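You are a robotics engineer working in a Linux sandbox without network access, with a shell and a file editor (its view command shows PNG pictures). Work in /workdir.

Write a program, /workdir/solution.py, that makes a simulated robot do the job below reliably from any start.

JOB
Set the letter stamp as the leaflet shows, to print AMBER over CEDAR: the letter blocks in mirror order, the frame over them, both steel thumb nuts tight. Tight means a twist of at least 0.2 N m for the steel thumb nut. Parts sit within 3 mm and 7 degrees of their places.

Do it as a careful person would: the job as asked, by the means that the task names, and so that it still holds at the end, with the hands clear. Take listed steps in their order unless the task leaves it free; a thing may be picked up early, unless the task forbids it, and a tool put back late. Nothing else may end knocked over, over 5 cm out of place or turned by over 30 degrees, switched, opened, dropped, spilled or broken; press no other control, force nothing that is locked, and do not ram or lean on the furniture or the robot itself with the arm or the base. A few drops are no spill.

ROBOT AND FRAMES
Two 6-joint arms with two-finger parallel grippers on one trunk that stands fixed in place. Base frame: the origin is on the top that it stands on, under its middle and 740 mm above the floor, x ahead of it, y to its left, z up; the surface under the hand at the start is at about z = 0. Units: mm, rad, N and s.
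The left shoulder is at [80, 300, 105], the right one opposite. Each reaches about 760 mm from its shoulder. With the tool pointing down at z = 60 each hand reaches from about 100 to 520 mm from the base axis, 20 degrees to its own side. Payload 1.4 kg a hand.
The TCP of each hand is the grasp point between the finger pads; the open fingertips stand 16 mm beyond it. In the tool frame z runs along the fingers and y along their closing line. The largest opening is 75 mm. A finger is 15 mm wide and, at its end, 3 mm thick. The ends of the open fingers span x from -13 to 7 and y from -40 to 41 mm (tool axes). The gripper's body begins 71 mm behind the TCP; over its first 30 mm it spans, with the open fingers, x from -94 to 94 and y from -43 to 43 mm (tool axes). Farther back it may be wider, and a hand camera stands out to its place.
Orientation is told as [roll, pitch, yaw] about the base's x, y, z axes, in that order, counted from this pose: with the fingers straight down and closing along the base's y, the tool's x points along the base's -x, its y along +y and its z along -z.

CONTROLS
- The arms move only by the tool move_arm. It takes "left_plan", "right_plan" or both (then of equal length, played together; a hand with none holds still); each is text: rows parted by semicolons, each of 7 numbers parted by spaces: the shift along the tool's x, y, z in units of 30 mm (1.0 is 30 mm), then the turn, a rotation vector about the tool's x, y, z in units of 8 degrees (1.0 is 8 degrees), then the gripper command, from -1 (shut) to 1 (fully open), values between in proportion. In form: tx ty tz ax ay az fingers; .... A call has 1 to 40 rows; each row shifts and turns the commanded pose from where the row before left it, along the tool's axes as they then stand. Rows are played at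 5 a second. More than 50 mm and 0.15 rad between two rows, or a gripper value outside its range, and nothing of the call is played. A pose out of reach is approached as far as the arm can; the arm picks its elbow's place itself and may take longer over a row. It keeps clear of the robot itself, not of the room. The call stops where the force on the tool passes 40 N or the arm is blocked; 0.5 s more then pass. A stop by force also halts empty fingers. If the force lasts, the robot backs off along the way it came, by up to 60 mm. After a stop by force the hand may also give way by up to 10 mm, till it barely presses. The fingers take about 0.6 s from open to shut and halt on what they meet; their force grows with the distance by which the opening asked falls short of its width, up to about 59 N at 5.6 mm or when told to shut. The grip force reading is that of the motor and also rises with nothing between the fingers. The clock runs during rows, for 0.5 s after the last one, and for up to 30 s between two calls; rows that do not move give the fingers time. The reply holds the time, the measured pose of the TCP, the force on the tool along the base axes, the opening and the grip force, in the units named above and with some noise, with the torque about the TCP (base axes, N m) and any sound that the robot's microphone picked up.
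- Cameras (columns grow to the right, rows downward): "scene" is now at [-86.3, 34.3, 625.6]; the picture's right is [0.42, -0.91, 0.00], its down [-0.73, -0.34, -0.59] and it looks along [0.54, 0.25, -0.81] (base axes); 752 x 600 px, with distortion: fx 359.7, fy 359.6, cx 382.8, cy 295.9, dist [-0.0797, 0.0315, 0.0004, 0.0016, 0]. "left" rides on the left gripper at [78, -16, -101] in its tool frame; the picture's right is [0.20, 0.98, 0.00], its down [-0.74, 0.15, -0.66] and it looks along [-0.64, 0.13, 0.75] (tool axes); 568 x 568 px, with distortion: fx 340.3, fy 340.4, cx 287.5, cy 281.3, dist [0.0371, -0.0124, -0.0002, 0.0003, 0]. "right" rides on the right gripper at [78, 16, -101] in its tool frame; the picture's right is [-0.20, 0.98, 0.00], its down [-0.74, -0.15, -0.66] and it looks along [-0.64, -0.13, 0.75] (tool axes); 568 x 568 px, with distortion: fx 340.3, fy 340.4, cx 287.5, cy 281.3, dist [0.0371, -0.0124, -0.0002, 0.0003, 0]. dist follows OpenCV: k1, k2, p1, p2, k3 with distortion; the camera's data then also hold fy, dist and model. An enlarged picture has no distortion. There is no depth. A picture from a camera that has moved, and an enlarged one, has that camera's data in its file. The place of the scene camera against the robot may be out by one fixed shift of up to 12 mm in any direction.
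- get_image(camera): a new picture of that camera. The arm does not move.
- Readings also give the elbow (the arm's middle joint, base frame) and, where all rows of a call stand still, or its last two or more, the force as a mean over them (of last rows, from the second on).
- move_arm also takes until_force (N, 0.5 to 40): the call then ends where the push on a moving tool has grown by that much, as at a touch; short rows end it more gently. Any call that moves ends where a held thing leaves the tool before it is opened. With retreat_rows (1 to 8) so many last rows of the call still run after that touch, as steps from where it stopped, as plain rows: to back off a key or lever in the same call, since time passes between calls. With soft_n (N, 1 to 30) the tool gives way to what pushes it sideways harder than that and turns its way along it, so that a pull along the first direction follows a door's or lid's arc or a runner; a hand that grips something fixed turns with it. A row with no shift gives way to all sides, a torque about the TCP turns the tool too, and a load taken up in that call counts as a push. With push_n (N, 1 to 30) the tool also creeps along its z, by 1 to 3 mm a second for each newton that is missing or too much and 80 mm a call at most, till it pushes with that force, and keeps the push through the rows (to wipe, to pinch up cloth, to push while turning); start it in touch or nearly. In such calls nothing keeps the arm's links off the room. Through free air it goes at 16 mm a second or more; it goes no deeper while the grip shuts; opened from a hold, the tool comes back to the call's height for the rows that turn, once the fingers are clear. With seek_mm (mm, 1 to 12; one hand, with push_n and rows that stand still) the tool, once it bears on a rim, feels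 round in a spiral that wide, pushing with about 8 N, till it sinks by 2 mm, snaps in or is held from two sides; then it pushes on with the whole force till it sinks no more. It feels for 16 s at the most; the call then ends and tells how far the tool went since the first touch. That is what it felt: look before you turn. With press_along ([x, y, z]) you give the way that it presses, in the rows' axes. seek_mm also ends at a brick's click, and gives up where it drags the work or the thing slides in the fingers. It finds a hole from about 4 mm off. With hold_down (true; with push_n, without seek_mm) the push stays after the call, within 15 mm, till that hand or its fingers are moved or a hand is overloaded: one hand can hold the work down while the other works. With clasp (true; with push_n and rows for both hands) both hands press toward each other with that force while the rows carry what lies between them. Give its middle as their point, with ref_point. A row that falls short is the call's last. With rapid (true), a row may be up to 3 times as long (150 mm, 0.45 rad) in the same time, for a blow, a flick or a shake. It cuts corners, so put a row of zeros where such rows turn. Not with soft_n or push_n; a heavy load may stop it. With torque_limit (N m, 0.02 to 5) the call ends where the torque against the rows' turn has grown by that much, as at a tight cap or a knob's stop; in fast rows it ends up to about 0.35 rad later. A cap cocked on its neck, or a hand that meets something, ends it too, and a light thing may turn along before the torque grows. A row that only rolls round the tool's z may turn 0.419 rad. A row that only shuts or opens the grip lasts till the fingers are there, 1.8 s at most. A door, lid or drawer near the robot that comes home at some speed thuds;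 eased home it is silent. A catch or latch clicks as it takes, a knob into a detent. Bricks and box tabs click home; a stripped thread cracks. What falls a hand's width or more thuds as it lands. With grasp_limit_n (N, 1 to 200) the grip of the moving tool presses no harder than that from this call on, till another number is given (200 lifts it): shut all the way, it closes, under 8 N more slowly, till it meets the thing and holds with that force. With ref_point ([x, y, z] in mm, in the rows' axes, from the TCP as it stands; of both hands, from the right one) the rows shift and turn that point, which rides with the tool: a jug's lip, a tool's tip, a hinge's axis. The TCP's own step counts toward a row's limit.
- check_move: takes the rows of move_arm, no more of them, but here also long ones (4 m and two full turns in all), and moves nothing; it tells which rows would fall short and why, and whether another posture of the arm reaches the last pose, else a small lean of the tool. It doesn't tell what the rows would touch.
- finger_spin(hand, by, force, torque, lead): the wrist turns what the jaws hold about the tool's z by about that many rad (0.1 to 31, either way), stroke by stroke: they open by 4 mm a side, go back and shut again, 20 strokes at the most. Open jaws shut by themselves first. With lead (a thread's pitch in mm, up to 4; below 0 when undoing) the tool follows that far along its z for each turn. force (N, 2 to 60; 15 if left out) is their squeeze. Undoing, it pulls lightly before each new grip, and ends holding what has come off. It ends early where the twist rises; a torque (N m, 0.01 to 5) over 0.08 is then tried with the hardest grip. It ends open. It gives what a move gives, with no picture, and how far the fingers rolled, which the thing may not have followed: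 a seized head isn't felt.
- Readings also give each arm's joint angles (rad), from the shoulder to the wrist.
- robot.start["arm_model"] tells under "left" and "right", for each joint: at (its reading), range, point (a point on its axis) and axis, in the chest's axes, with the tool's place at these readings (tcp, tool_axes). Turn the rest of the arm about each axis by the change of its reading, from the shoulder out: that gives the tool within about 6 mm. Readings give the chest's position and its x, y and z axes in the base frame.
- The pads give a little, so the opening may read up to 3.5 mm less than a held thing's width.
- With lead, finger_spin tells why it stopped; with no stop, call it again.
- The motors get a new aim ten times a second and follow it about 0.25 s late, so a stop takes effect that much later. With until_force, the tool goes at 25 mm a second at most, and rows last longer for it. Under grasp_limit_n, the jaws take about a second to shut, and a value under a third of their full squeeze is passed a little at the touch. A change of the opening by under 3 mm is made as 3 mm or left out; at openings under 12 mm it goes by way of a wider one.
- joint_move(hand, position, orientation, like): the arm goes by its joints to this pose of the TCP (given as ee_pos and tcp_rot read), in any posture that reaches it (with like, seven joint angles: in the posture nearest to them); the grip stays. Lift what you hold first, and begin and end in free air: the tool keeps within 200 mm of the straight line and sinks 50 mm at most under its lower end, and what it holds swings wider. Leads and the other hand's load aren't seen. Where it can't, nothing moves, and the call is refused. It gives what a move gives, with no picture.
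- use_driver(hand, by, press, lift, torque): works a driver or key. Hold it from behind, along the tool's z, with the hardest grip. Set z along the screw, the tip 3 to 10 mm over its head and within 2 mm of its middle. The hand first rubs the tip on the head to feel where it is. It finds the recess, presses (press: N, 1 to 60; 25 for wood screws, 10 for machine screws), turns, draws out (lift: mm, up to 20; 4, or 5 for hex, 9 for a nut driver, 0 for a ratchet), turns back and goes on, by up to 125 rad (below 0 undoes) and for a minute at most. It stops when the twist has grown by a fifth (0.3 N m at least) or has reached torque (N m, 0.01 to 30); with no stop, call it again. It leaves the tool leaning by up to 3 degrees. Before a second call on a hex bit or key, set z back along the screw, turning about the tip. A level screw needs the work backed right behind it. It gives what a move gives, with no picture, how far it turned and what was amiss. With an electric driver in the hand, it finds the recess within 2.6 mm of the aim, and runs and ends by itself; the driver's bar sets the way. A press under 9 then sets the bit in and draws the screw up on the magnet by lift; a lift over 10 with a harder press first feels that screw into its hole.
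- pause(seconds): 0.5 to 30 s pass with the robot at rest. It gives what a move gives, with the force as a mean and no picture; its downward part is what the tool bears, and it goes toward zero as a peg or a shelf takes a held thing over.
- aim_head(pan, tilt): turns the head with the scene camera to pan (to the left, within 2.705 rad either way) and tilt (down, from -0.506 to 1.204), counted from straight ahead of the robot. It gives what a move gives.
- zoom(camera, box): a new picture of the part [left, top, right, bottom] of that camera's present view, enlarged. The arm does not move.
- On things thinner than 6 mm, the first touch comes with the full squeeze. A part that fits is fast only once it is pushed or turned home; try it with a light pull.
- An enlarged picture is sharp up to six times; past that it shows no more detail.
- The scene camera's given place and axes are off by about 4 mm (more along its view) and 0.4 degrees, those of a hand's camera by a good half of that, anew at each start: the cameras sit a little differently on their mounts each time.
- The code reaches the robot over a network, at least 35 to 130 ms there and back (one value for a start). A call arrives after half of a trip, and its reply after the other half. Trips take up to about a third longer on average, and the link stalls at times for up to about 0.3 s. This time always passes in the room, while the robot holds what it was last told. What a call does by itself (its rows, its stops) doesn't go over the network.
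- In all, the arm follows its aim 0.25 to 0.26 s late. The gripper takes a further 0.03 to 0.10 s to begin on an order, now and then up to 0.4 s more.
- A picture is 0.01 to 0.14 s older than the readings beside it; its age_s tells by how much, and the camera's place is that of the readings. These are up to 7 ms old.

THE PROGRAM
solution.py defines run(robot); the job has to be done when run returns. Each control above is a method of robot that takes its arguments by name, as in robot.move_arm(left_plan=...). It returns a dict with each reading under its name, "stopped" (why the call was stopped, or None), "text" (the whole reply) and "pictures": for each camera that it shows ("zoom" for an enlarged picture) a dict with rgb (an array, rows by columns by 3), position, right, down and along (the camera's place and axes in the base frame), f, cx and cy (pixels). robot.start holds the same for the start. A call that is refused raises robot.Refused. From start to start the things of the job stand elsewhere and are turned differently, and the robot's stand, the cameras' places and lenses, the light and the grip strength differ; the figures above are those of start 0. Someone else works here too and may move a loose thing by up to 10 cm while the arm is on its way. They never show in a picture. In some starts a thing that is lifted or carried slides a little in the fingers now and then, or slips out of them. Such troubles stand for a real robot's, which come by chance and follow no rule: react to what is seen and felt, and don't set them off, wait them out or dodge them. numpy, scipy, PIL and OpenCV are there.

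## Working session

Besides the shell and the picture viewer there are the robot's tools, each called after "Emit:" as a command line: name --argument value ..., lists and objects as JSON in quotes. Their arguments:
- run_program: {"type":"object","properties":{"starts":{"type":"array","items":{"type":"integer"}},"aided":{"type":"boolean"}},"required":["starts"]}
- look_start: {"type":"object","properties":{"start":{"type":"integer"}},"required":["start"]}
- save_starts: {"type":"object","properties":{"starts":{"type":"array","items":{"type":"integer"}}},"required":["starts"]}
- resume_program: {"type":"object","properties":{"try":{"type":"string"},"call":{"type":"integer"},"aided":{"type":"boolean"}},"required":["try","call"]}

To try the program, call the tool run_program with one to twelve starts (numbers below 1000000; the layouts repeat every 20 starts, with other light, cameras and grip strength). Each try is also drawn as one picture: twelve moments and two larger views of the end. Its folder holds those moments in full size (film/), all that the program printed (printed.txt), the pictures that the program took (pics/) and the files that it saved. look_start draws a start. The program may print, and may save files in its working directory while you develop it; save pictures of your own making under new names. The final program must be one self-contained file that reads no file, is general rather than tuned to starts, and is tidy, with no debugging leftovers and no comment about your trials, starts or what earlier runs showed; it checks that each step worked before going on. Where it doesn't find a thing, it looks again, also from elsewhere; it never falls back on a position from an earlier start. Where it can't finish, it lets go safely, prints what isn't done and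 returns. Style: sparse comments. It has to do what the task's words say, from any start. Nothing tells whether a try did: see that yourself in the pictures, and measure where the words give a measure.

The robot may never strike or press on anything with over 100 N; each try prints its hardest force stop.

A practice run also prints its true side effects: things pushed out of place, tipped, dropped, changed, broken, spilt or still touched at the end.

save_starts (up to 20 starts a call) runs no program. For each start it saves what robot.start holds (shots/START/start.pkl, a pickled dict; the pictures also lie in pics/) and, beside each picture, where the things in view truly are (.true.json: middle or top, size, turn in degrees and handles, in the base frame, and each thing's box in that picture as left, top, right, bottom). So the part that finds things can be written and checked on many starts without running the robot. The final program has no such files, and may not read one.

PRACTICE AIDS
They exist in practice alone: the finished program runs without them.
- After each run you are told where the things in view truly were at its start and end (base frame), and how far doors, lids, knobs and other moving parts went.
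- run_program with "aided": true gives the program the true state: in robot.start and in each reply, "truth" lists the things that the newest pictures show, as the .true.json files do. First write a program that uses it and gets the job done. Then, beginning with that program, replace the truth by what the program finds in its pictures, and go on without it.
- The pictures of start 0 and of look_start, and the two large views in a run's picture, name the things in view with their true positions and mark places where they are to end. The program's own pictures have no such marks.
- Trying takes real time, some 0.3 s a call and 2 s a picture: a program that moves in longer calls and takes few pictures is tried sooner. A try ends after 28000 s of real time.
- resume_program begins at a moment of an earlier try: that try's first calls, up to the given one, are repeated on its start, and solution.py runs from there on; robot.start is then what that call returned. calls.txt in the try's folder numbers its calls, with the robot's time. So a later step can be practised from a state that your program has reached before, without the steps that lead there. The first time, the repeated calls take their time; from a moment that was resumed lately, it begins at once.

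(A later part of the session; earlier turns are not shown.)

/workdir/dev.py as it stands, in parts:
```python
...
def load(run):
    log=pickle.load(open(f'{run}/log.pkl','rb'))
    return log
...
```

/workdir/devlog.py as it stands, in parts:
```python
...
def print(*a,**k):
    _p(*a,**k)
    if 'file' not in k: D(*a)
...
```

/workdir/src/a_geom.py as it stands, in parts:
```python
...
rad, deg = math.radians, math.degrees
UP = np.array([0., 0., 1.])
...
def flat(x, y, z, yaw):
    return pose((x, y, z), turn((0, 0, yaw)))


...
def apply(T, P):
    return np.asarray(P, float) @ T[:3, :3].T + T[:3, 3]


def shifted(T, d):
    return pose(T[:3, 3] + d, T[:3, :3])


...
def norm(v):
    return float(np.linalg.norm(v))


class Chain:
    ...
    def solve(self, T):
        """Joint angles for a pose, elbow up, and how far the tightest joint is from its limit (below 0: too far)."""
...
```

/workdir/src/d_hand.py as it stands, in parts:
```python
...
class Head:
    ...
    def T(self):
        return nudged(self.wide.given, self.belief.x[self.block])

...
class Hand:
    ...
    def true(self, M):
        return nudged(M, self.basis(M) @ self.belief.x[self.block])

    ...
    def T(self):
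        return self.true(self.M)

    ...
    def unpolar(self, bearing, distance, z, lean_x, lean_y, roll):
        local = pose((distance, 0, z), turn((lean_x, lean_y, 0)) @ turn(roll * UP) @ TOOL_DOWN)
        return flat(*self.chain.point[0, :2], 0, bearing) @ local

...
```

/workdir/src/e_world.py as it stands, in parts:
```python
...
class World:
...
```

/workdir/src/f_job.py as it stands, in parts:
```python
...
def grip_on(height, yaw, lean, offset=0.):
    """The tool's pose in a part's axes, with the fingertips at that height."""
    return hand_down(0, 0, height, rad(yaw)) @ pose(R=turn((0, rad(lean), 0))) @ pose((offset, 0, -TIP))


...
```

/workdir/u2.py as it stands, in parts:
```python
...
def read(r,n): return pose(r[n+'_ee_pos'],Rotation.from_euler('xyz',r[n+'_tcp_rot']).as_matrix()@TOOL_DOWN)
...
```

```bash
cd /workdir && cat src/e_world.py src/f_job.py
```

```text
# ---------------------------------------------------------------- the things on the table

class Landmark:
    """The tray or the holder: it lies flat, and the parts on it tell the cameras where they are."""

    def __init__(self, belief, name, shape, colour):
        self.belief, self.name, self.shape, self.colour = belief, name, shape, colour
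        self.block = belief.add([0, 0, 0])

    @property
    def T(self):
        x, y, yaw = self.belief.x[self.block]
        return flat(x, y, 0, yaw)

    def put(self, T):
        self.belief.loosen(self.block, [10, 10, rad(3)], 0.)
        self.belief.x[self.block] = T[0, 3], T[1, 3], yaw_of(T)


class Part:
    """A letter block, the frame or a nut. It goes with its base: a landmark or a hand."""

    def __init__(self, name, shape, base, local):
        self.name, self.shape, self.base, self.local = name, shape, base, local
        self.done = False

    @property
    def T(self):
        return self.base.T @ self.local

    def put(self, T, base=None):
        self.base = base or self.base
        self.local = inv(self.base.T) @ T


class World:
    def __init__(self, robot):
        self.robot, self.belief = robot, Belief()
        self.head = Head(robot, self.belief)
        self.hands = [Hand(robot, self.belief, side) for side in ('left', 'right')]
        self.tray = Landmark(self.belief, 'tray', TRAY, 'wood')
        self.holder = Landmark(self.belief, 'holder', HOLDER, 'brass')
        self.parts = []
        self.clutter = np.zeros((0, 3))

    def group(self, mark, without=None):
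        return Shape.joined([(mark.shape, np.eye(4))]
                            + [(p.shape, p.local) for p in self.parts if p.base is mark and p is not without])

    def around(self, *things):
        """All that may hide these things."""
        return Shape.joined([(t.shape, t.T) for t in self.parts + [self.holder]
                             if t not in things and getattr(t, 'base', None) not in things])

    def sight(self, eye, view, mark, without=None):
        """Lays a landmark and its parts on a picture, and learns from that where the camera and the landmark are."""
        shape, L, others = self.group(mark, without), mark.T, self.around(mark)
        carry = np.eye(6)
        carry[:3, 3:] = np.cross(np.eye(3), L[:3, 3] - eye.T[:3, 3]).T
        C = np.zeros((6, len(self.belief.x)))
        C[:, eye.block] = -carry @ eye.basis()
        C[[0, 1, 5], mark.block] = np.eye(3)
        S = C @ self.belief.P @ C.T + doubt([.1] * 3 + [rad(.05)] * 3)
        spread = np.sqrt(np.diag(S))
        eye.place(view)

        def fitted(U):
            fit = fit_edges(shape, U, [view], S, 4.5, others, L)
            fit.match = shape.match(view, fit.T, mark.colour, others)
            return fit

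        def good(fit):
            return fit.count > 25 and fit.support > .55 and fit.match > .8

        fits = [fitted(L)] if max(spread[:3]) < 2.5 else []
        if not fits or not good(fits[0]):
            found = search_edges(shape, L, view, 12 + 3 * max(spread[:2]), steps(2 * spread[5], rad(3)),
                                 steps(1.5 * spread[2], view.local(L[:3, 3])[2] / 25), others, mark.colour)
            fits += [fitted(U) for _, U in found]
        fit = max(fits, key=lambda f: f.support + f.match, default=None)
        if fit is None or not good(fit):
            return None
        self.belief.learn(C, S, gap(fit.T, L), fit.information)
        eye.place(view)
        return fit

    def refit(self, part, views, spread, reach=4.):
        """Fits a part by itself, near where it is thought to be."""
        T, others = part.T, self.around(part)
        spacing = 6 * views[0].f[0] / views[0].local(T[:3, 3])[2] / 2
        return fit_edges(part.shape, T, views, doubt(spread, T), reach, others, spacing=max(6., spacing))

    def patch(self, view, mark, level, half):
        """The likeliest pose of a landmark, by its colour alone."""
        cell = 4.
        X, Y = np.meshgrid(np.arange(-40, 680, cell), np.arange(-520, 520, cell))
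        uv = view.project(np.stack([X, Y, X * 0 + level], -1))
        seen = np.where(view.shows(uv), view.sample(view.colour(mark.colour), uv), -1).astype(np.float32)
        reach = np.arange(-(half[0] + 50) // cell, (half[0] + 50) // cell + 1) * cell
        A, B = np.meshgrid(reach, reach)
        best = (-1., None)
        for yaw in np.radians(np.arange(-180, 0, 3)):
            out = np.maximum(abs(A * math.cos(yaw) + B * math.sin(yaw)) - half[0],
                             abs(B * math.cos(yaw) - A * math.sin(yaw)) - half[1])
            inside, edge, outside = out < 0, (out < 0) & (out > -14), (out > 4) & (out < 18)
            kernel = inside / inside.sum() + edge / edge.sum() - outside / outside.sum()
            score = cv2.filter2D(seen, -1, kernel, anchor=(int(np.argmin(abs(reach))),) * 2, borderType=cv2.BORDER_REPLICATE)
            i = np.unravel_index(score.argmax(), score.shape)
            best = max(best, (score[i], flat(X[i], Y[i], 0, yaw)), key=lambda b: b[0])
        return best[1]

    def strip_side(self, view):
        """Above 0 where the holder's red strip is seen on its front, below 0 where it is on its back; else 0."""
        T, vote = self.holder.T, 0.
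        eye = apply(inv(T), view.T[:3, 3])
        for side in (-1, 1):
            P = np.array([(x, side * 36.1, z) for x in np.linspace(-25, 25, 11) for z in (11.5, 13, 14.5)])
            P = P[HOLDER.visible(P, view, T, self.around(self.holder))]
            facing = (side * eye[1] - 36) / norm(eye)
            if len(P) > 12 and facing > .06:
                uv = view.project(apply(T, P))
                red = (view.sample(view.colour('red'), uv) > 0).mean()
                brass = (view.sample(view.colour('brass'), uv) > 0).mean()
                vote += -side * (red > .4) + side * (brass > .8 and facing > .15)
        return vote

    def survey(self):
        wide = self.head.aim(0., 1.)
        self.tray.put(self.patch(wide, self.tray, 8, (160, 89)))
        self.holder.put(self.patch(wide, self.holder, 17, (83, 38)))
        for y, row in ((-11.15, 'AABCDEE'), (-55.15, 'KLMPRRT')):
            for i, name in enumerate(row):
                self.parts.append(Part(name, LETTER, self.tray, flat((i - 3) * 42, y, TRAY_FLOOR, 0)))
        self.parts.append(Part('frame', FRAME, self.tray, flat(-60, 47, 17.35, 0)))
        self.parts += [Part('nut', NUT, self.tray, flat(x, 46.85, TRAY_FLOOR, 0)) for x in (58, 116)]
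        for mark, half in ((self.tray, (160, 89)), (self.holder, (82, 36))):
            view = self.head.zoom(apply(mark.T, box_corners((*np.negative(half), 0), (*half, 30))), 25)
            if not self.sight(self.head, view, mark):
                raise Trouble('the %s is not in sight' % mark.name)
        self.strip = self.strip_side(view)
        if self.strip < 0:
            self.belief.x[self.holder.block.start + 2] += math.pi
        self.map_clutter(self.head.place(wide))

    def map_clutter(self, view):
        """Takes every outline outside the job's things for the top of something tall."""
        for mark, half in ((self.tray, (164, 93)), (self.holder, (86, 40))):
            view.cover(apply(mark.T, box_corners((*np.negative(half), 0), (*half, 40))), 3)
        tone = cv2.GaussianBlur(view.tone, (0, 0), .8)
        steep = np.hypot(*(np.linalg.norm(cv2.Sobel(tone, cv2.CV_32F, *o, scale=1 / 8), axis=2) for o in ((1, 0), (0, 1))))
        v, u = np.nonzero((steep > .06) & (view.free > 0))
        P = np.unique(np.rint(view.on_level(np.c_[u, v], TALL) / 8), axis=0) * 8
        local = apply(inv(self.tray.T), P)
        self.clutter = P[(local[:, 1] < 0) | (abs(local[:, 0]) > 165)]

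    def clearance(self, T):
        """Roughly how far the gripper's bulk stays from the table's things, the leaflet and the robot."""
        P = apply(T, GRIPPER)
        local = apply(inv(self.tray.T), P)
        room = [P[:, 2] - 48, 100 + .2 * local[:, 2] - local[:, 1]]
        for x, y, r in ((-15, 0, 40), *((*h.chain.point[0, :2], 60) for h in self.hands)):
            room.append(np.hypot(P[:, 0] - x, P[:, 1] - y) - r)
        near = self.clutter[np.linalg.norm(self.clutter[:, :2] - T[:2, 3], axis=1) < 170]
        if len(near):
            apart = np.linalg.norm(P[:, None, :2] - near[:, :2], axis=2).min(1)
            room.append(np.maximum(apart - 8, P[:, 2] - TALL) + 8)
        return float(np.min(room))


def steps(half, step):
    n = int(half / step + .5)
    return np.arange(-n, n + 1) * step


TALL = 105.
GRIPPER = np.array([(x, s * y, z) for s in (-1, 1) for x, y, z in
                    ((-100, 0, -52), (-100, 48, -58), (-45, 48, -58), (12, 48, -58), (-60, 25, -45), (55, 30, -85),
                     (96, 38, -80), (96, 0, -80), (100, 38, -125), (-90, 45, -160), (5, 45, -160))], float)


# ---------------------------------------------------------------- the job

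CARRY = 84.
SINK = 5.5
LEANS = (0, -7, 7, -14, 14, -21, 21)


def grip_on(height, yaw, lean, offset=0.):
    """The tool's pose in a part's axes, with the fingertips at that height."""
    return hand_down(0, 0, height, rad(yaw)) @ pose(R=turn((0, rad(lean), 0))) @ pose((offset, 0, -TIP))


def letter_grips(yaws=(0, 180), neighbours=()):
    """Grips on a letter block with their costs; the fingers have to pass its neighbours on the sides given."""
    profile = np.concatenate([np.linspace((7.3, 0, TIP), (7.9, 0, -14), 30), np.linspace((-5.7, 0, TIP), (-26.5, 0, -14), 30)])
    grips = []
    for yaw, lean, offset in itertools.product(yaws, LEANS, (1.2, 3.5, -.5) if neighbours else (1.2,)):
        grip = grip_on(LETTER_TOP - 9.5, yaw, lean, offset)
        cost = (lean / 12) ** 2 + abs(offset - 1.2) / 8
        P = apply(grip, profile)
        for side in neighbours:
            reach = (side * P[P[:, 2] < LETTER_TOP - POCKET_DEPTH + SINK, 0]).max()
            cost += 2 * max(0., reach - (PITCH - 7.3)) ** 2 + 2 * (side * grip[0, 0] > 0)
        grips.append((cost, grip))
    return sorted(grips, key=lambda g: g[0])


class Job:
    def __init__(self, robot):
        self.robot, self.world = robot, World(robot)
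        self.holder, self.tray = self.world.holder, self.world.tray
        self.hand = None

    def park(self, hand):
        outward = math.copysign(1, hand.chain.point[0, 1])
        hand.check(hand.run(hand.way(hand.reachable(hand.unpolar(outward * rad(15), 200, 165, 0, -.1, 0)), 165)))

    def use(self, hand):
        if self.hand not in (None, hand):
            self.park(self.hand)
        fresh, self.hand = self.hand is not hand, hand
        return fresh

    def strain(self, hand, T, rise=26.):
        """The cost of working at T: high near the joints' limits and near other things."""
        if hand.chain.solve(T)[1] < -.1:
            return math.inf
        M = hand.command(T)
        margin = min(hand.chain.solve(shifted(M, z * UP))[1] for z in (-3, rise))
        if margin < .045:
            return math.inf
        return (max(0., .2 - margin) / .08) ** 2 + (max(0., 20 - self.world.clearance(T)) / 7) ** 2

    def leg(self, start, goal, grips, last):
        """The cheapest (cost, hand, grip) to take a part from one pose to another."""
        best = (math.inf, None, None)
        for hand, (cost, grip) in itertools.product(self.world.hands, grips):
            cost += 3. * (last not in (None, hand))
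            for T in (start, goal):
                cost += self.strain(hand, T @ grip) if cost < best[0] else 0
            best = min(best, (cost, hand, grip), key=lambda b: b[0])
        return best

    def plan(self, part, goal, neighbours):
        """The next leg for a letter block: (cost, hand, grip, stop). With a stop, it is first turned on the tray."""
        grips = letter_grips(neighbours=neighbours)
        best = self.leg(part.T, goal, grips, self.hand) + (None,)
        for angle in (-90, 90, -120, 120, -60, 60, -150, 150) if best[0] > 10 else ():
            stop = part.T @ flat(0, 0, 0, rad(angle))
            first = self.leg(part.T, stop, letter_grips((0, 90, 180, 270)), self.hand)
            if first[0] + 9 < best[0]:
                cost = first[0] + 9 + self.leg(stop, goal, grips, first[1])[0]
                best = min(best, (cost, first[1], first[2], stop), key=lambda b: b[0])
        return best

    def look(self, mark, lens='wide', without=None):
        view = self.hand.picture(lens)
        if not self.world.sight(self.hand, view, mark, without):
            raise Trouble('the %s is not where it was' % mark.name)
        return view

    def arrive(self, hand, T, mark, opening):
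        """Brings the empty hand over T; a hand that is new here first looks from higher up."""
        if self.use(hand):
            high = hand.reachable(shifted(hand.command(T), (100 - T[2, 3]) * UP))
            hand.check(hand.run(hand.way(high, 165) + hand.wind_up(high, high, 0), rest=2))
            self.look(mark)
        hand.opening = opening
        hand.come_to(hand.command(T), 7, CARRY - 10)

    def settle(self, goal, rise, tolerance):
        """Corrects the hand's pose till it is at goal(), which takes a fresh look each time."""
        hand = self.hand
        for attempt in range(4):
            miss = gap(goal(), hand.T)
            if norm(miss[:2]) < tolerance and abs(miss[5]) < rad(tolerance) and norm(miss[3:5]) < rad(1.5) or attempt == 3:
                return miss
            hand.come_to(nudged(hand.aim, miss), rise)

    def take(self, hand, part, grip, width):
        rise = 19.
        self.arrive(hand, shifted(part.T @ grip, rise * UP), self.tray, width + 12)

        def goal():
            view = self.look(self.tray, without=part)
            fit = self.world.refit(part, [view], (2, 2, .02, 1e-4, 1e-4, .1))
            if fit.support < .5:
                raise Trouble('%s is not where it was' % part.name)
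            part.put(fit.T)
            return shifted(part.T @ grip, rise * UP)

        miss = self.settle(goal, 6, 1.5)
        hand.slide((0, 0, miss[2] - rise), rest=1)
        if not hand.grip(width):
            raise Trouble('%s was not gripped' % part.name)
        self.look(self.tray, without=part)
        part.put(part.T, hand)
        self.square(part)

    def square(self, part):
        """The pads have centred the part between them and turned it to their faces."""
        R = part.local[:3, :3]
        face = R[:, np.argmax(abs(R[1]))]
        part.local = pose(part.local[:3, 3] * (1, 0, 1), turn(np.cross(face, (0, np.sign(face[1]), 0))) @ R)

    def in_hand(self, part, view):
        """Measures how the part sits between the fingers."""
        fit = self.world.refit(part, [view], (.8, .3, .8, .01, .02, .008), 3)
        if fit.support < .5:
            raise Trouble('%s is not in the hand' % part.name)
        part.put(fit.T)

    def turn_on_tray(self, part, stop):
        hand = self.hand
        stop = inv(self.tray.T) @ stop

        def goal():
            return shifted(self.tray.T @ stop, 5 * UP) @ inv(part.local)

        hand.come_to(hand.command(goal()), 3, 0)
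        self.in_hand(part, self.look(self.tray))
        hand.check(hand.run(hand.line(nudged(hand.aim, gap(goal(), hand.T) * (0, 0, 1, 1, 1, 0) - (0, 0, 5.5, 0, 0, 0)), 2), rest=1))
        part.put(flat(*part.T[:2, 3], TRAY_FLOOR, yaw_of(part.T)), self.tray)
        hand.set_opening(hand.width + 10, 4)
        hand.slide(22 * UP)

    def insert(self, part, pocket):
        """Puts the held letter into its pocket; the fingers open only when it is seen to be in."""
        hand = self.hand

        def at(height):
            return shifted(self.holder.T @ pocket, (POCKET_DEPTH + height) * UP) @ inv(part.local)

        def goal(height):
            self.in_hand(part, self.look(self.holder, 'close'))
            return at(height)

        hand.slide(10 * UP, 4)
        hand.come_to(hand.command(at(23)), 6, CARRY + 4)
        self.look(self.holder)
        hand.come_to(nudged(hand.aim, gap(goal(3), hand.T)), 20, 0)
        for attempt in range(6):
            miss = self.settle(lambda: goal(3), 20, .6)
            hover = hand.aim
            hand.slide((0, 0, miss[2] - 3 - SINK), 1.5, rest=1)
            after = gap(goal(0), hand.T)
            R = self.holder.T[:3, :3].T
            print('   try', attempt, R @ miss[:3], miss[3:] * 57, '->', R @ after[:3], after[3:] * 57, hand.reply[hand.side + '_wrist_force'])
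            if after[2] > 2.5:
                break
            hand.come_to(nudged(hover, after * (1, 1, 0, 0, 0, 0) + miss * (0, 0, 1, 1, 1, 1)), 20, 0)
        else:
            raise Trouble('%s does not go into its pocket' % part.name)
        hand.set_opening(21)
        hand.slide(24 * UP, 5, rest=2)
        part.base, part.local = self.holder, pocket
        view = self.look(self.holder, 'close', without=part)
        fit = self.world.refit(part, [view], (.5, .5, 3, .02, .02, .03))
        print(part.name, 'set', gap(fit.T, part.T) * (1, 1, 1, 57, 57, 57), fit.support)

    def set_letter(self, name, pocket, neighbours):
        while True:
            goal = self.holder.T @ pocket
            (cost, hand, grip, stop), part = min(((self.plan(p, goal, neighbours), p) for p in self.world.parts
                                                  if p.name == name and not p.done), key=lambda c: c[0][0])
            print(name, round(cost, 1), hand and hand.side, stop is not None)
            self.take(hand, part, grip, 15 if abs(grip[1, 1]) > .5 else 13)
            if stop is None:
                break
            self.turn_on_tray(part, stop)
        self.insert(part, pocket)
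        part.done = True

    def set_row(self, word, y):
        pockets = [(name, flat((i - 2) * PITCH, y, RIM - POCKET_DEPTH, 0)) for i, name in enumerate(word[::-1])]
        middle = self.holder.T @ pockets[2][1]
        costs = {side: min(self.plan(p, middle, (side,))[0] for p in self.world.parts if p.name == word[2] and not p.done)
                 for side in (-1, 1)}
        side = min(costs, key=costs.get)
        for i, (name, pocket) in enumerate(pockets[::-side]):
            self.set_letter(name, pocket, (side,) if i else ())

    def run(self):
        for hand in self.world.hands:
            self.park(hand)
            hand.find_fingers()
        self.world.survey()
        for word, y in ROWS:
            self.set_row(word, y)
        self.park(self.hand)


def run(robot):
    try:
        Job(robot).run()
    except Trouble as trouble:
        print('Not done:', trouble)
```

```bash
cd /workdir && cat devlog.py dev.py show.py build.sh
```

```text
import pickle, time as _time
np.set_printoptions(precision=2,suppress=True,linewidth=200)
_LOG=open('dev.txt','w')
def D(*a): print(*a,file=_LOG,flush=True)
_p=print
def print(*a,**k):
    _p(*a,**k)
    if 'file' not in k: D(*a)
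U6=np.array([1,1,1,57.3,57.3,57.3])
class Logged:
    def __init__(s,robot):
        s._r=robot; s.start=robot.start; s.Refused=robot.Refused; s.log=[('start',{},s.strip(robot.start))]; s.pics=0
    def strip(s,r):
        r=dict(r); r['pictures']={c:{k:v for k,v in p.items() if k!='rgb'} for c,p in r.get('pictures',{}).items()}
        return r
    def __getattr__(s,n):
        def f(**k):
            try: r=getattr(s._r,n)(**k)
            except s._r.Refused as e:
                s.log.append((n,k,{'refused':str(e)})); D('REFUSED',n,e); raise
            s.log.append((n,k,s.strip(r)))
            if r.get('pictures'): s.pics+=1
            if r.get('stopped') or 'out of reach' in r['text']: D('  STOP',len(s.log)-1,r.get('stopped'),r['text'][:150].replace('\n',' | '))
            for key in r:
                if 'sound' in key or 'heard' in key: D('  SOUND',len(s.log)-1,r[key])
            return r
        return f
_R=[None]; _FITS=[]
def _n(): return len(_R[0].log)-1
def _wrap(cls,name,after):
    old=getattr(cls,name,None)
    if old is None: return
    def new(self,*a,**k):
        r=old(self,*a,**k); after(self,r,*a,**k); return r
    setattr(cls,name,new)
_sight=World.sight
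def sight(self,eye,view,mark,without=None):
    L=mark.T; V=eye.place(view).T; t=_time.process_time(); r=_sight(self,eye,view,mark,without)
    D('  [%d] sight'%_n(),getattr(eye,'side','head'),mark.name,None if r is None else (gap(r.T,L)*U6,round(r.support,2),round(r.match,2),r.count),round(_time.process_time()-t,1))
    _FITS.append((_n(),view.T,view.lens,getattr(eye,'width',None),[(p.name,p.T) for p in self.parts+[self.holder,self.tray]],eye.T))
    return r
World.sight=sight
def _refit(self,r,part,views,*a,**k):
    D('  [%d] refit'%_n(),part.name,gap(r.T,part.T)*U6,round(r.support,2),r.count, 'local' if isinstance(part.base,Hand) else '', (inv(part.base.T)@r.T)[:3,3] if isinstance(part.base,Hand) else '')
    if _FITS: _FITS[-1][4].append(('*'+part.name,r.T))
_wrap(World,'refit',_refit)
_wrap(Job,'settle',lambda s,r,*a,**k:D('  [%d] settled'%_n(),r*U6))
_wrap(Hand,'find_fingers',lambda s,r:D('fingers',s.side,r,gap(s.mount,np.eye(4))*U6))
_wrap(Hand,'grip',lambda s,r,*a,**k:D('  [%d] grip'%_n(),s.width,r))
_run=run
def run(robot):
    r=_R[0]=Logged(robot)
    try: _run(r)
    finally:
        pickle.dump(r.log,open('log.pkl','wb')); pickle.dump(_FITS,open('fits.pkl','wb'))
        _p('calls',len(r.log),'pics',r.pics)
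import pickle, json, glob, os, numpy as np, cv2
from PIL import Image
np.set_printoptions(precision=2,suppress=True,linewidth=200)
def load(run):
    log=pickle.load(open(f'{run}/log.pkl','rb'))
    return log
def pic(run,i,log=None):
    f=glob.glob(f'{run}/pics/{i:03d}_*.png')[0]
    p=json.load(open(f[:-4]+'.json'))
    p={k:(np.array(v) if isinstance(v,list) else v) for k,v in p.items()}
    p['rgb']=np.array(Image.open(f).convert('RGB'))
    return p
def draw(view,items,scale=1,col=(0,255,0)):
    im=np.clip(view.rgb,0,255).astype(np.uint8)
    im=cv2.resize(im,None,fx=scale,fy=scale,interpolation=cv2.INTER_CUBIC)
    for it in items:
        shape,T=it[:2]
        P,h=shape.marks(view,T,it[2] if len(it)>2 else ())
        R=T[:3,:3];t=T[:3,3]
        a=view.project((P-h*.5)@R.T+t); b=view.project((P+h*.5)@R.T+t)
        for p,q in zip(a,b):
            cv2.line(im,tuple(np.rint(((p+.5)*scale-.5)*16).astype(int)),tuple(np.rint(((q+.5)*scale-.5)*16).astype(int)),col,1,cv2.LINE_AA,4)
    return im
def sheet(ims,out,cols=3,labels=None):
    w=max(i.shape[1] for i in ims);h=max(i.shape[0] for i in ims)
    W=np.zeros((h*((len(ims)+cols-1)//cols),w*cols,3),np.uint8)
    for k,i in enumerate(ims):
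        i=np.ascontiguousarray(i if i.ndim==3 else np.dstack([i]*3))
        if labels is not None: cv2.putText(i,str(labels[k]),(3,14),0,.5,(255,0,0),1)
        W[h*(k//cols):h*(k//cols)+i.shape[0],w*(k%cols):w*(k%cols)+i.shape[1]]=i
    Image.fromarray(W).save(out)
_maps={}
def pic(run,i):
    if run not in _maps:
        log=load(run)
        files=[f for f in sorted(glob.glob(f'{run}/pics/*.png'),key=lambda f:int(os.path.basename(f).split('_')[0])) if not os.path.basename(f).startswith('000')]
        idx=[i for i,l in enumerate(log) if i and l[2].get('pictures')]
        assert len(idx)==len(files),(len(idx),len(files))
        _maps[run]=(dict(zip(idx,files)),log)
    m,log=_maps[run]
    p=dict(list(log[i][2]['pictures'].values())[0])
    p['rgb']=np.array(Image.open(m[i]).convert('RGB'))
    return p
"""show.py run out scale half  idx... : overlays round the fingertips"""
import sys
exec(''.join(open(f).read() for f in sorted(__import__('glob').glob('src/*.py'))))
from dev import *
def shape_of(n):
    n=n.lstrip('*'); return {'holder':HOLDER,'tray':TRAY,'frame':FRAME,'nut':NUT}.get(n,LETTER)
def getview(run,i):
    F=[f for f in pickle.load(open(run+'/fits.pkl','rb')) if f[0]==i]
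    v=View(pic(run,i))
    if not F: return v,[],None
    f=F[-1]; v.T=f[1]
    if f[3] is not None:
        for h in finger_hulls(f[3]): v.cover(apply(f[5],h),.55*v.f[0]/140)
    return v,f[4],f[5]
def show(run,i,scale,half,over=True,gain=1.3):
    v,parts,T=getview(run,i); v.rgb=pic(run,i)['rgb'].astype(np.float32)*gain
    items=[(shape_of(n),U,Shape.joined([(shape_of(m),W) for m,W in parts if m!=n and m!=n[1:] and not m.startswith('*')])) for n,U in parts if n.startswith('*') or n in('holder','tray')]
    im=draw(v,items if over else [],scale)
    if half and T is not None:
        u,w=v.project(apply(T,(0,0,20))); u,w=int(u*scale),int(w*scale); h=int(half*scale)
        im=im[max(0,w-h):w+h,max(0,u-h):u+h]
    return im
if __name__=='__main__':
    run=sys.argv[1]; scale=float(sys.argv[2]); half=int(sys.argv[3]); I=sys.argv[4:]
    sheet([show('runs/'+run,abs(int(i)),scale,half,int(i)>0) for i in I],'/tmp/a.png',3 if len(I)!=4 else 2,I)
#!/bin/sh
cd /workdir; cat src/*.py > solution.py; [ "$1" = final ] || cat devlog.py >> solution.py; python -c "import solution"
```

```bash
cd /workdir && tail -n 22 runs/011_start13/dev.txt; echo; tail -n 16 runs/011_start7/dev.txt; ls runs/011_start7; grep -n "sight head" runs/011_start7/dev.txt
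```

```text
M 3.3 right False
  [55] sight right tray (array([-16.26,  22.56,  -3.69,   6.05,   2.91,  -1.32]), 0.63, 0.88, 435) 2.1
  [57] sight right tray (array([-2.98, -0.86, -0.06, -0.36,  0.09,  0.37]), 0.56, 0.82, 359) 0.1
  [57] refit M [-0.68 -0.02  0.   -0.   -0.   -5.07] 0.81 47  
  [59] sight right tray (array([-1.16, -0.53,  0.02,  0.07,  0.07, -0.23]), 0.65, 0.84, 358) 0.1
  [59] refit M [-1.33  1.57  0.   -0.   -0.    2.01] 0.78 49  
  [61] sight right tray (array([-0.78, -0.41,  0.03,  0.01,  0.1 , -0.08]), 0.65, 0.81, 365) 0.1
  [61] refit M [-0.3   0.38  0.    0.   -0.    1.62] 0.81 51  
  [61] settled [ 0.43  0.67  1.92  0.29 -0.16  1.43]
  [63] grip 14.0 True
  [64] sight right tray (array([-3.27,  0.43, -0.47,  0.01,  0.  , -0.29]), 0.64, 0.8, 365) 0.1
  [67] sight right holder (array([ 0.49,  0.07,  5.97, -0.33, -0.67, -0.47]), 0.7, 0.97, 201) 0.0
  [68] sight right holder (array([ 0.11, -0.31,  0.66,  0.15, -0.57, -0.25]), 0.63, 1.0, 272) 0.1
  [68] refit M [ 0.02  0.1   0.12 -0.38  0.01 -0.05] 0.74 16 local [-7.01 -0.01 29.63]
  [70] sight right holder (array([-1.4 , -0.4 ,  0.16,  0.01, -0.49, -0.27]), 0.64, 0.95, 297) 0.1
  [70] refit M [-0.03 -0.12 -0.15  0.44 -0.03 -0.03] 0.74 16 local [-6.88  0.01 29.78]
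  [72] sight right holder (array([-0.52,  0.17,  0.17,  0.06, -0.28, -0.1 ]), 0.66, 0.95, 283) 0.1
  [72] refit M [ 0.01 -0.22 -0.17  0.28 -0.07  0.01] 0.73 16 local [-6.66 -0.01 29.95]
  [72] settled [-0.46  0.28 -0.63 -0.44 -0.31 -0.22]
  [74] sight right holder (array([-0.86, -0.26,  0.12,  0.03, -0.39, -0.12]), 0.6, 0.95, 280) 0.0
  [74] refit M [-0.   -0.05 -0.04  0.05  0.01 -0.01] 0.23 4 local [-6.61 -0.01 29.99]
Not done: M is not in the hand

   try 0 [-0.05 -0.13 -2.09] [0.04 0.74 0.13] -> [0.58 0.03 5.42] [ 0.09 -0.29  0.13] [-0.4, 0.4, 1.3]
  [125] sight right holder (array([ 0.57,  0.1 ,  0.48,  0.04, -0.15,  0.05]), 0.84, 0.93, 383) 0.1
  [125] refit R [ 0.05  0.21  2.57 -0.45  0.73  0.01] 0.87 33  
R set [ 0.05  0.21  2.57 -0.45  0.72  0.01] 0.8662109041757707
A 3.1 right False
  [127] sight right tray (array([ 1.04,  1.83, -0.66,  0.2 ,  0.04,  0.01]), 0.88, 0.99, 255) 0.0
  [127] refit A [-0.18 -0.13  0.    0.    0.    1.76] 0.84 52  
  [129] sight right tray (array([ 0.42, -0.04, -0.03,  0.07, -0.01,  0.02]), 0.91, 0.99, 259) 0.1
  [129] refit A [ 0.01 -0.16  0.    0.    0.    0.05] 0.83 52  
  [129] settled [ 1.2  -0.75  1.27  0.09 -0.34  0.37]
  [131] grip 14.1 True
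  [132] sight right tray (array([-0.58,  0.47,  0.07, -0.05,  0.07,  0.08]), 0.89, 0.98, 269) 0.1
  [135] sight right holder (array([ 1.1 , -1.06, -0.27, -0.11, -0.03,  0.12]), 0.91, 1.0, 252) 0.1
  [136] sight right holder (array([ 0.34,  0.04, -0.05,  0.1 , -0.08, -0.01]), 0.83, 1.0, 378) 0.1
  [136] refit A [ 0.09  0.12 -0.12 -0.18  0.09  0.04] 0.37 26 local [ 5.77  0.11 28.71]
Not done: A is not in the hand
calls.txt
dev.txt
film
film.png
fits.pkl
log.pkl
pics
printed.txt
solution.py
3:  [8] sight head tray (array([ 0.38,  0.15, -2.19, -0.28, -0.16,  0.77]), 0.96, 0.99, 753) 0.7
4:  [9] sight head holder (array([-2.07,  3.11,  0.  , -0.01,  0.05,  1.5 ]), 0.91, 0.98, 318) 0.5
```

View /workdir/start0/pics/000_scene.png

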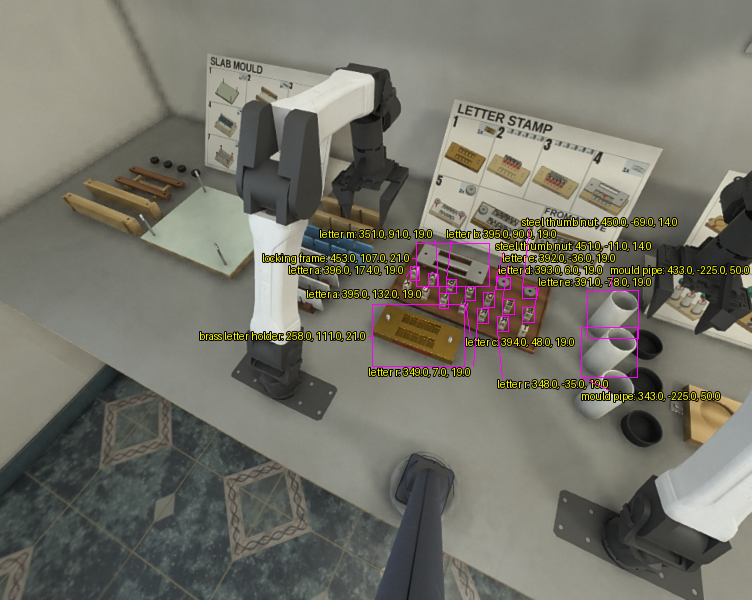

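```bash
cd /workdir && python show.py 011_start7 0.9 0 135 136 -136 && cp /tmp/a.png /tmp/a7.png && python show.py 011_start13 0.9 0 55 61 68 72 74 -74 && cp /tmp/a.png /tmp/a13.png
```

```text
(no output)
```

View /tmp/a7.png

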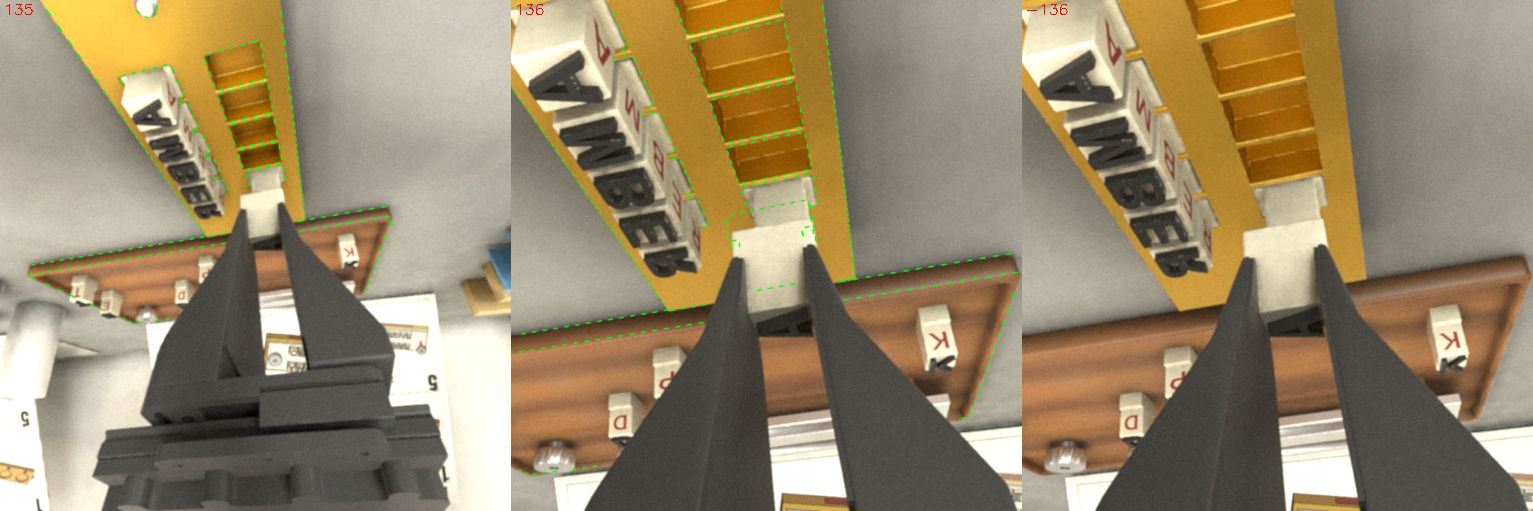

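View /tmp/a13.png

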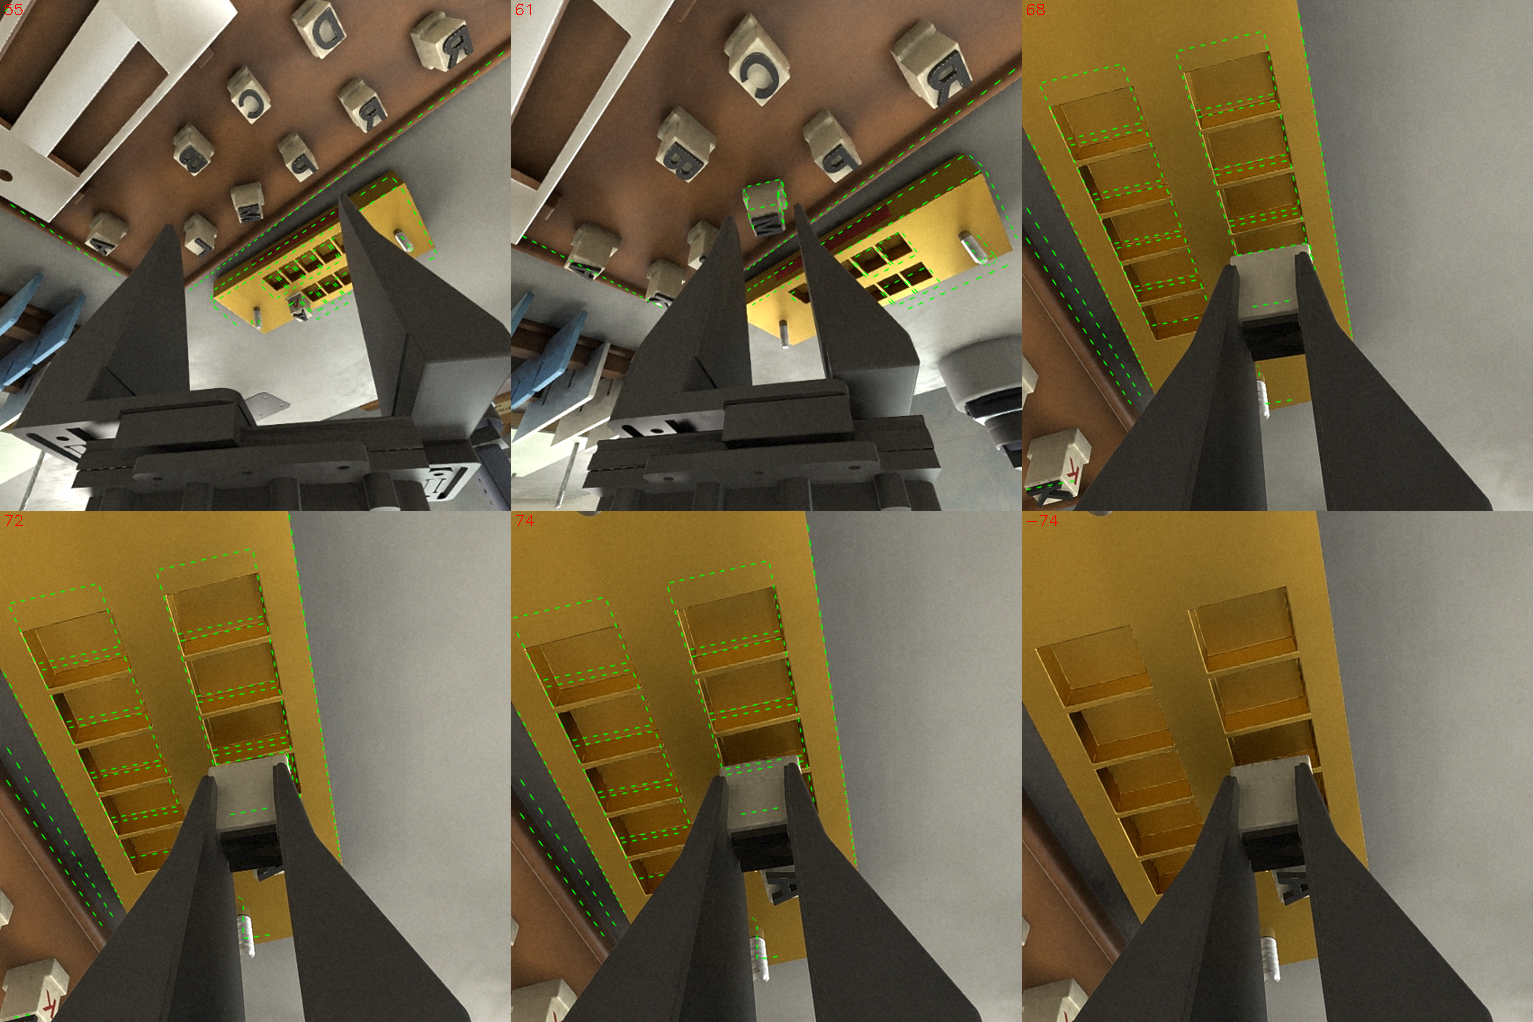

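```bash
cd /workdir && cat > v1.py <<'E'
import glob,pickle,json
exec(''.join(open(f).read() for f in sorted(glob.glob('src/*.py'))))
np.set_printoptions(precision=2,suppress=True,linewidth=200)
for n in range(20):
    st=pickle.load(open(f'shots/{n}/start.pkl','rb'))
    tr={}
    for f in glob.glob(f'shots/{n}/pics/*.true.json'):
        j=json.load(open(f))
        for t in (j if isinstance(j,list) else j.get('things',j)):
            tr[(t['name'],tuple(np.round(t.get('middle',t.get('top')))))]=t
    if n==0: print([t for t in tr.values() if 'frame' in t['name'] or 'nut' in t['name'] or 'holder' in t['name']])
    break
E
python v1.py; cat u14.py | head -30
```

```text
exec(open('src/a_geom.py').read())
from dev import *
names=set()
for s in range(20):
    th={}
    for c in ('scene','left','right'):
        for t in json.load(open(f'shots/{s}/pics/000_{c}.true.json'))['things']: th[(t['name'],tuple(t['centre']))]=t
    th=list(th.values()); names|={(t['name'],t['size'][2]) for t in th}
    H=[t for t in th if 'holder' in t['name']][0]; T=flat(*H['centre'][:2],0,rad(H['yaw']))
    studs=apply(T,[(-64,0,0),(64,0,0)])[:,:2]
    P=np.array([t['centre'][:2] for t in th if 'pipe' in t['name']])
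    C=[t for t in th if t['name']=='letter c']
    d=np.linalg.norm(studs[:,None]-P[None],axis=2).min()-25 if len(P) else -1
    print(s,H['centre'][:2],H['yaw'],'C',C[0]['centre'][:2] if C else None,C[0]['yaw'] if C else None,'stud-pipe',round(d),P.tolist(),'pole',np.linalg.norm(studs-[-15,0],axis=1).min().round())
print(names)AttributeError: 'NoneType' object has no attribute 'rint'

The above exception was the direct cause of the following exception:

Traceback (most recent call last):
  File "/workdir/v1.py", line 10, in <module>
    tr[(t['name'],tuple(np.round(t.get('middle',t.get('top')))))]=t
                        ~~~~~~~~^^^^^^^^^^^^^^^^^^^^^^^^^^^^^^
TypeError: loop of ufunc does not support argument 0 of type NoneType which has no callable rint method
```

```bash
cd /workdir && cat > v1.py <<'E'
import glob,pickle,json
exec(''.join(open(f).read() for f in sorted(glob.glob('src/*.py'))))
np.set_printoptions(precision=2,suppress=True,linewidth=200)
def truth(s):
    th={}
    for c in ('scene','left','right'):
        for t in json.load(open(f'shots/{s}/pics/000_{c}.true.json'))['things']: th[(t['name'],tuple(t['centre']))]=t
    return list(th.values())
if __name__=='__main__':
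  for n in range(20):
    st=pickle.load(open(f'shots/{n}/start.pkl','rb'))
    class R: start=st
    w=World(R); th=truth(n)
    H=[t for t in th if 'holder' in t['name']][0]; TH=flat(*H['centre'][:2],0,rad(H['yaw']))
    F=[t for t in th if 'frame' in t['name']]; N=[t for t in th if 'nut' in t['name']]
    out=f"{n:2d} H{H['centre'][:2]} {H['yaw']:.0f} "
    if F:
        TF=flat(*F[0]['centre'][:2],17.35,rad(F[0]['yaw'])); out+=f"F{F[0]['centre'][:2]} {F[0]['yaw']:.0f}:"
        for h in w.hands:
            ok=[]
            for lean in range(0,36,3):
              for sg in (1,-1):
                for yaw in (0,180):
                  for flip in (0,180):
                    g=grip_on(-1,yaw,lean*sg)
                    m=min(h.chain.solve(shifted(T@g,z*UP))[1] for T,zs in ((TF,(0,30)),(TH@flat(0,0,21,rad(flip)),(0,30))) for z in zs)
                    if m>.08: ok.append((lean*sg,yaw,flip,round(m,2)))
              if ok: break
            out+=f" {h.side[0]}{max(ok,key=lambda o:o[3]) if ok else None}"
    for t in N:
        out+=f" N{t['centre'][:2]}"
        for h in w.hands:
            p=np.array([*t['centre'][:2],25.]); d=p[:2]-h.chain.point[0,:2]; b=math.atan2(d[1],d[0])
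            for lean in range(0,60,2):
                M=h.unpolar(b,norm(d),25,0,-rad(lean),0)
                if min(h.chain.solve(shifted(M,z*UP))[1] for z in (0,25))>.08: break
            out+=f" {h.side[0]}{lean}"
    out+=' studs'
    for x in (-64,64):
        p=apply(TH,(x,0,0)); out+=' '+'/'.join('%.0f'%norm(p[:2]-h.chain.point[0,:2]) for h in w.hands)
    print(out)
  h=w.hands[0]; print(h.chain.point[0],np.degrees(h.chain.range))
  for r in range(100,520,30): print(r,[round(h.chain.solve(h.unpolar(0,r,z,0,0,0))[1],2) for z in (25,45,60,80,110)])
E
python v1.py
```

```text
 0 H[258.0, 111.0] -88 F[453.0, 107.0] -91: l(0, 0, 0, 0.17) r(-33, 180, 0, 0.12) N[451.0, -11.0] l14 r10 N[450.0, -69.0] l22 r4 studs 232/514 323/400
 1 H[199.0, -12.0] 132 F[460.0, -14.0] -87: l(-18, 0, 180, 0.16) r(-12, 180, 0, 0.1) N[466.0, -132.0] l34 r0 N[469.0, -189.0] l44 r0 studs 403/301 281/349
 2 H[262.0, 91.0] 94 F[464.0, 10.0] -90: l(-15, 0, 180, 0.16) r(-18, 180, 180, 0.11) N[464.0, -108.0] l30 r2 N[464.0, -166.0] l40 r0 studs 342/387 245/496
 3 H[164.0, 40.0] 113 F[406.0, 137.0] -74: l(0, 0, 180, 0.31) rNone N[439.0, 24.0] l6 r12 N[455.0, -32.0] l16 r8 studs 344/309 216/407
 4 H[156.0, -15.0] 126 F[425.0, 30.0] -82: l(-3, 0, 180, 0.11) r(-12, 180, 180, 0.11) N[441.0, -87.0] l22 r0 N[448.0, -144.0] l34 r0 studs 390/269 270/342
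 5 H[156.0, -19.0] 158 F[412.0, 92.0] -84: l(0, 0, 180, 0.24) r(-24, 180, 0, 0.18) N[425.0, -26.0] l10 r4 N[431.0, -83.0] l20 r0 studs 377/300 297/307
 6 H[167.0, 106.0] -126 F[404.0, 274.0] -91: l(0, 180, 180, 0.43) rNone N[401.0, 156.0] l0 r28 N[400.0, 98.0] l0 r18 studs 203/480 255/361
 7 H[200.0, 49.0] 5 F[448.0, 71.0] -86: l(-3, 0, 0, 0.15) r(-27, 180, 180, 0.11) N[456.0, -46.0] l20 r6 N[461.0, -104.0] l28 r2 studs 268/352 319/409
 8 H[207.0, 205.0] 92 F[417.0, 200.0] -93: l(0, 180, 0, 0.39) rNone N[410.0, 82.0] l0 r18 N[407.0, 24.0] l2 r8 studs 218/465 148/587
 9 H[198.0, 38.0] 95 F[409.0, 212.0] -89: l(0, 0, 180, 0.39) rNone N[411.0, 94.0] l0 r20 N[411.0, 36.0] l0 r10 studs 356/310 238/423
10 H[174.0, -24.0] -35 F[453.0, 42.0] -94: l(3, 180, 180, 0.08) r(-21, 180, 0, 0.15) N[445.0, -76.0] l22 r2 N[441.0, -134.0] l30 r0 studs 294/319 397/292
11 H[246.0, 77.0] -78 F[454.0, -13.0] -88: l(-18, 0, 0, 0.25) r(-12, 180, 0, 0.14) N[457.0, -131.0] l32 r0 N[459.0, -188.0] l42 r0 studs 236/472 348/372
12 H[230.0, -42.0] -58 F[469.0, 124.0] -91: l(0, 180, 180, 0.19) rNone N[467.0, 6.0] l14 r16 N[466.0, -52.0] l22 r8 studs 318/341 446/288
13 H[259.0, 16.0] 88 F[451.0, 38.0] -89: l(-6, 0, 180, 0.1) r(-21, 180, 180, 0.16) N[454.0, -80.0] l24 r2 N[455.0, -138.0] l34 r0 studs 400/320 298/430
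14 H[203.0, -4.0] -36 F[447.0, 118.0] -89: l(0, 0, 0, 0.21) rNone N[450.0, 0.0] l12 r12 N[452.0, -58.0] l20 r4 studs 281/346 393/324
15 H[148.0, -1.0] 107 F[439.0, 111.0] -89: l(0, 0, 180, 0.22) r(-33, 180, 180, 0.23) N[441.0, -7.0] l10 r8 N[441.0, -65.0] l20 r2 studs 378/261 250/367
16 H[255.0, 16.0] -94 F[470.0, 74.0] -91: l(0, 180, 180, 0.09) r(-33, 180, 0, 0.22) N[468.0, -44.0] l20 r8 N[467.0, -102.0] l30 r2 studs 297/429 397/316
17 H[146.0, -117.0] 151 F[433.0, -67.0] -85: l(-21, 0, 180, 0.16) r(0, 180, 0, 0.16) N[442.0, -185.0] l40 r0 N[447.0, -242.0] l50 r0 studs 470/208 387/216
18 H[241.0, 24.0] 72 F[461.0, 6.0] -89: l(-15, 0, 180, 0.18) r(-18, 180, 180, 0.19) N[462.0, -112.0] l30 r2 N[463.0, -170.0] l40 r0 studs 373/309 294/434
19 H[92.0, 133.0] 31 F[382.0, 90.0] -92: l(0, 0, 0, 0.32) r(-15, 180, 180, 0.1) N[378.0, -28.0] l4 r0 N[376.0, -86.0] l12 r0 studs 201/401 160/474
[ 59.9 300.1  64. ] [[-148.  173.]
 [ -88.  118.]
 [   2.  175.]
 [ -88.   88.]
 [   2.  178.]
 [-118.  118.]]
100 [0.48, 0.42, 0.35, 0.27, 0.15]
130 [0.56, 0.48, 0.41, 0.33, 0.2]
160 [0.61, 0.52, 0.45, 0.37, 0.24]
190 [0.63, 0.54, 0.47, 0.39, 0.27]
220 [0.63, 0.54, 0.48, 0.4, 0.28]
250 [0.61, 0.53, 0.47, 0.39, 0.28]
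280 [0.59, 0.51, 0.45, 0.38, 0.26]
310 [0.55, 0.48, 0.42, 0.34, 0.23]
340 [0.5, 0.43, 0.37, 0.3, 0.18]
370 [0.44, 0.37, 0.31, 0.23, 0.11]
400 [0.36, 0.28, 0.23, 0.14, 0.01]
430 [0.24, 0.16, 0.1, -0.0, -0.26]
460 [0.05, -0.15, -0.22, -0.41, -0.72]
490 [-0.62, -0.77, -0.9, -1.08, -1.39]
```

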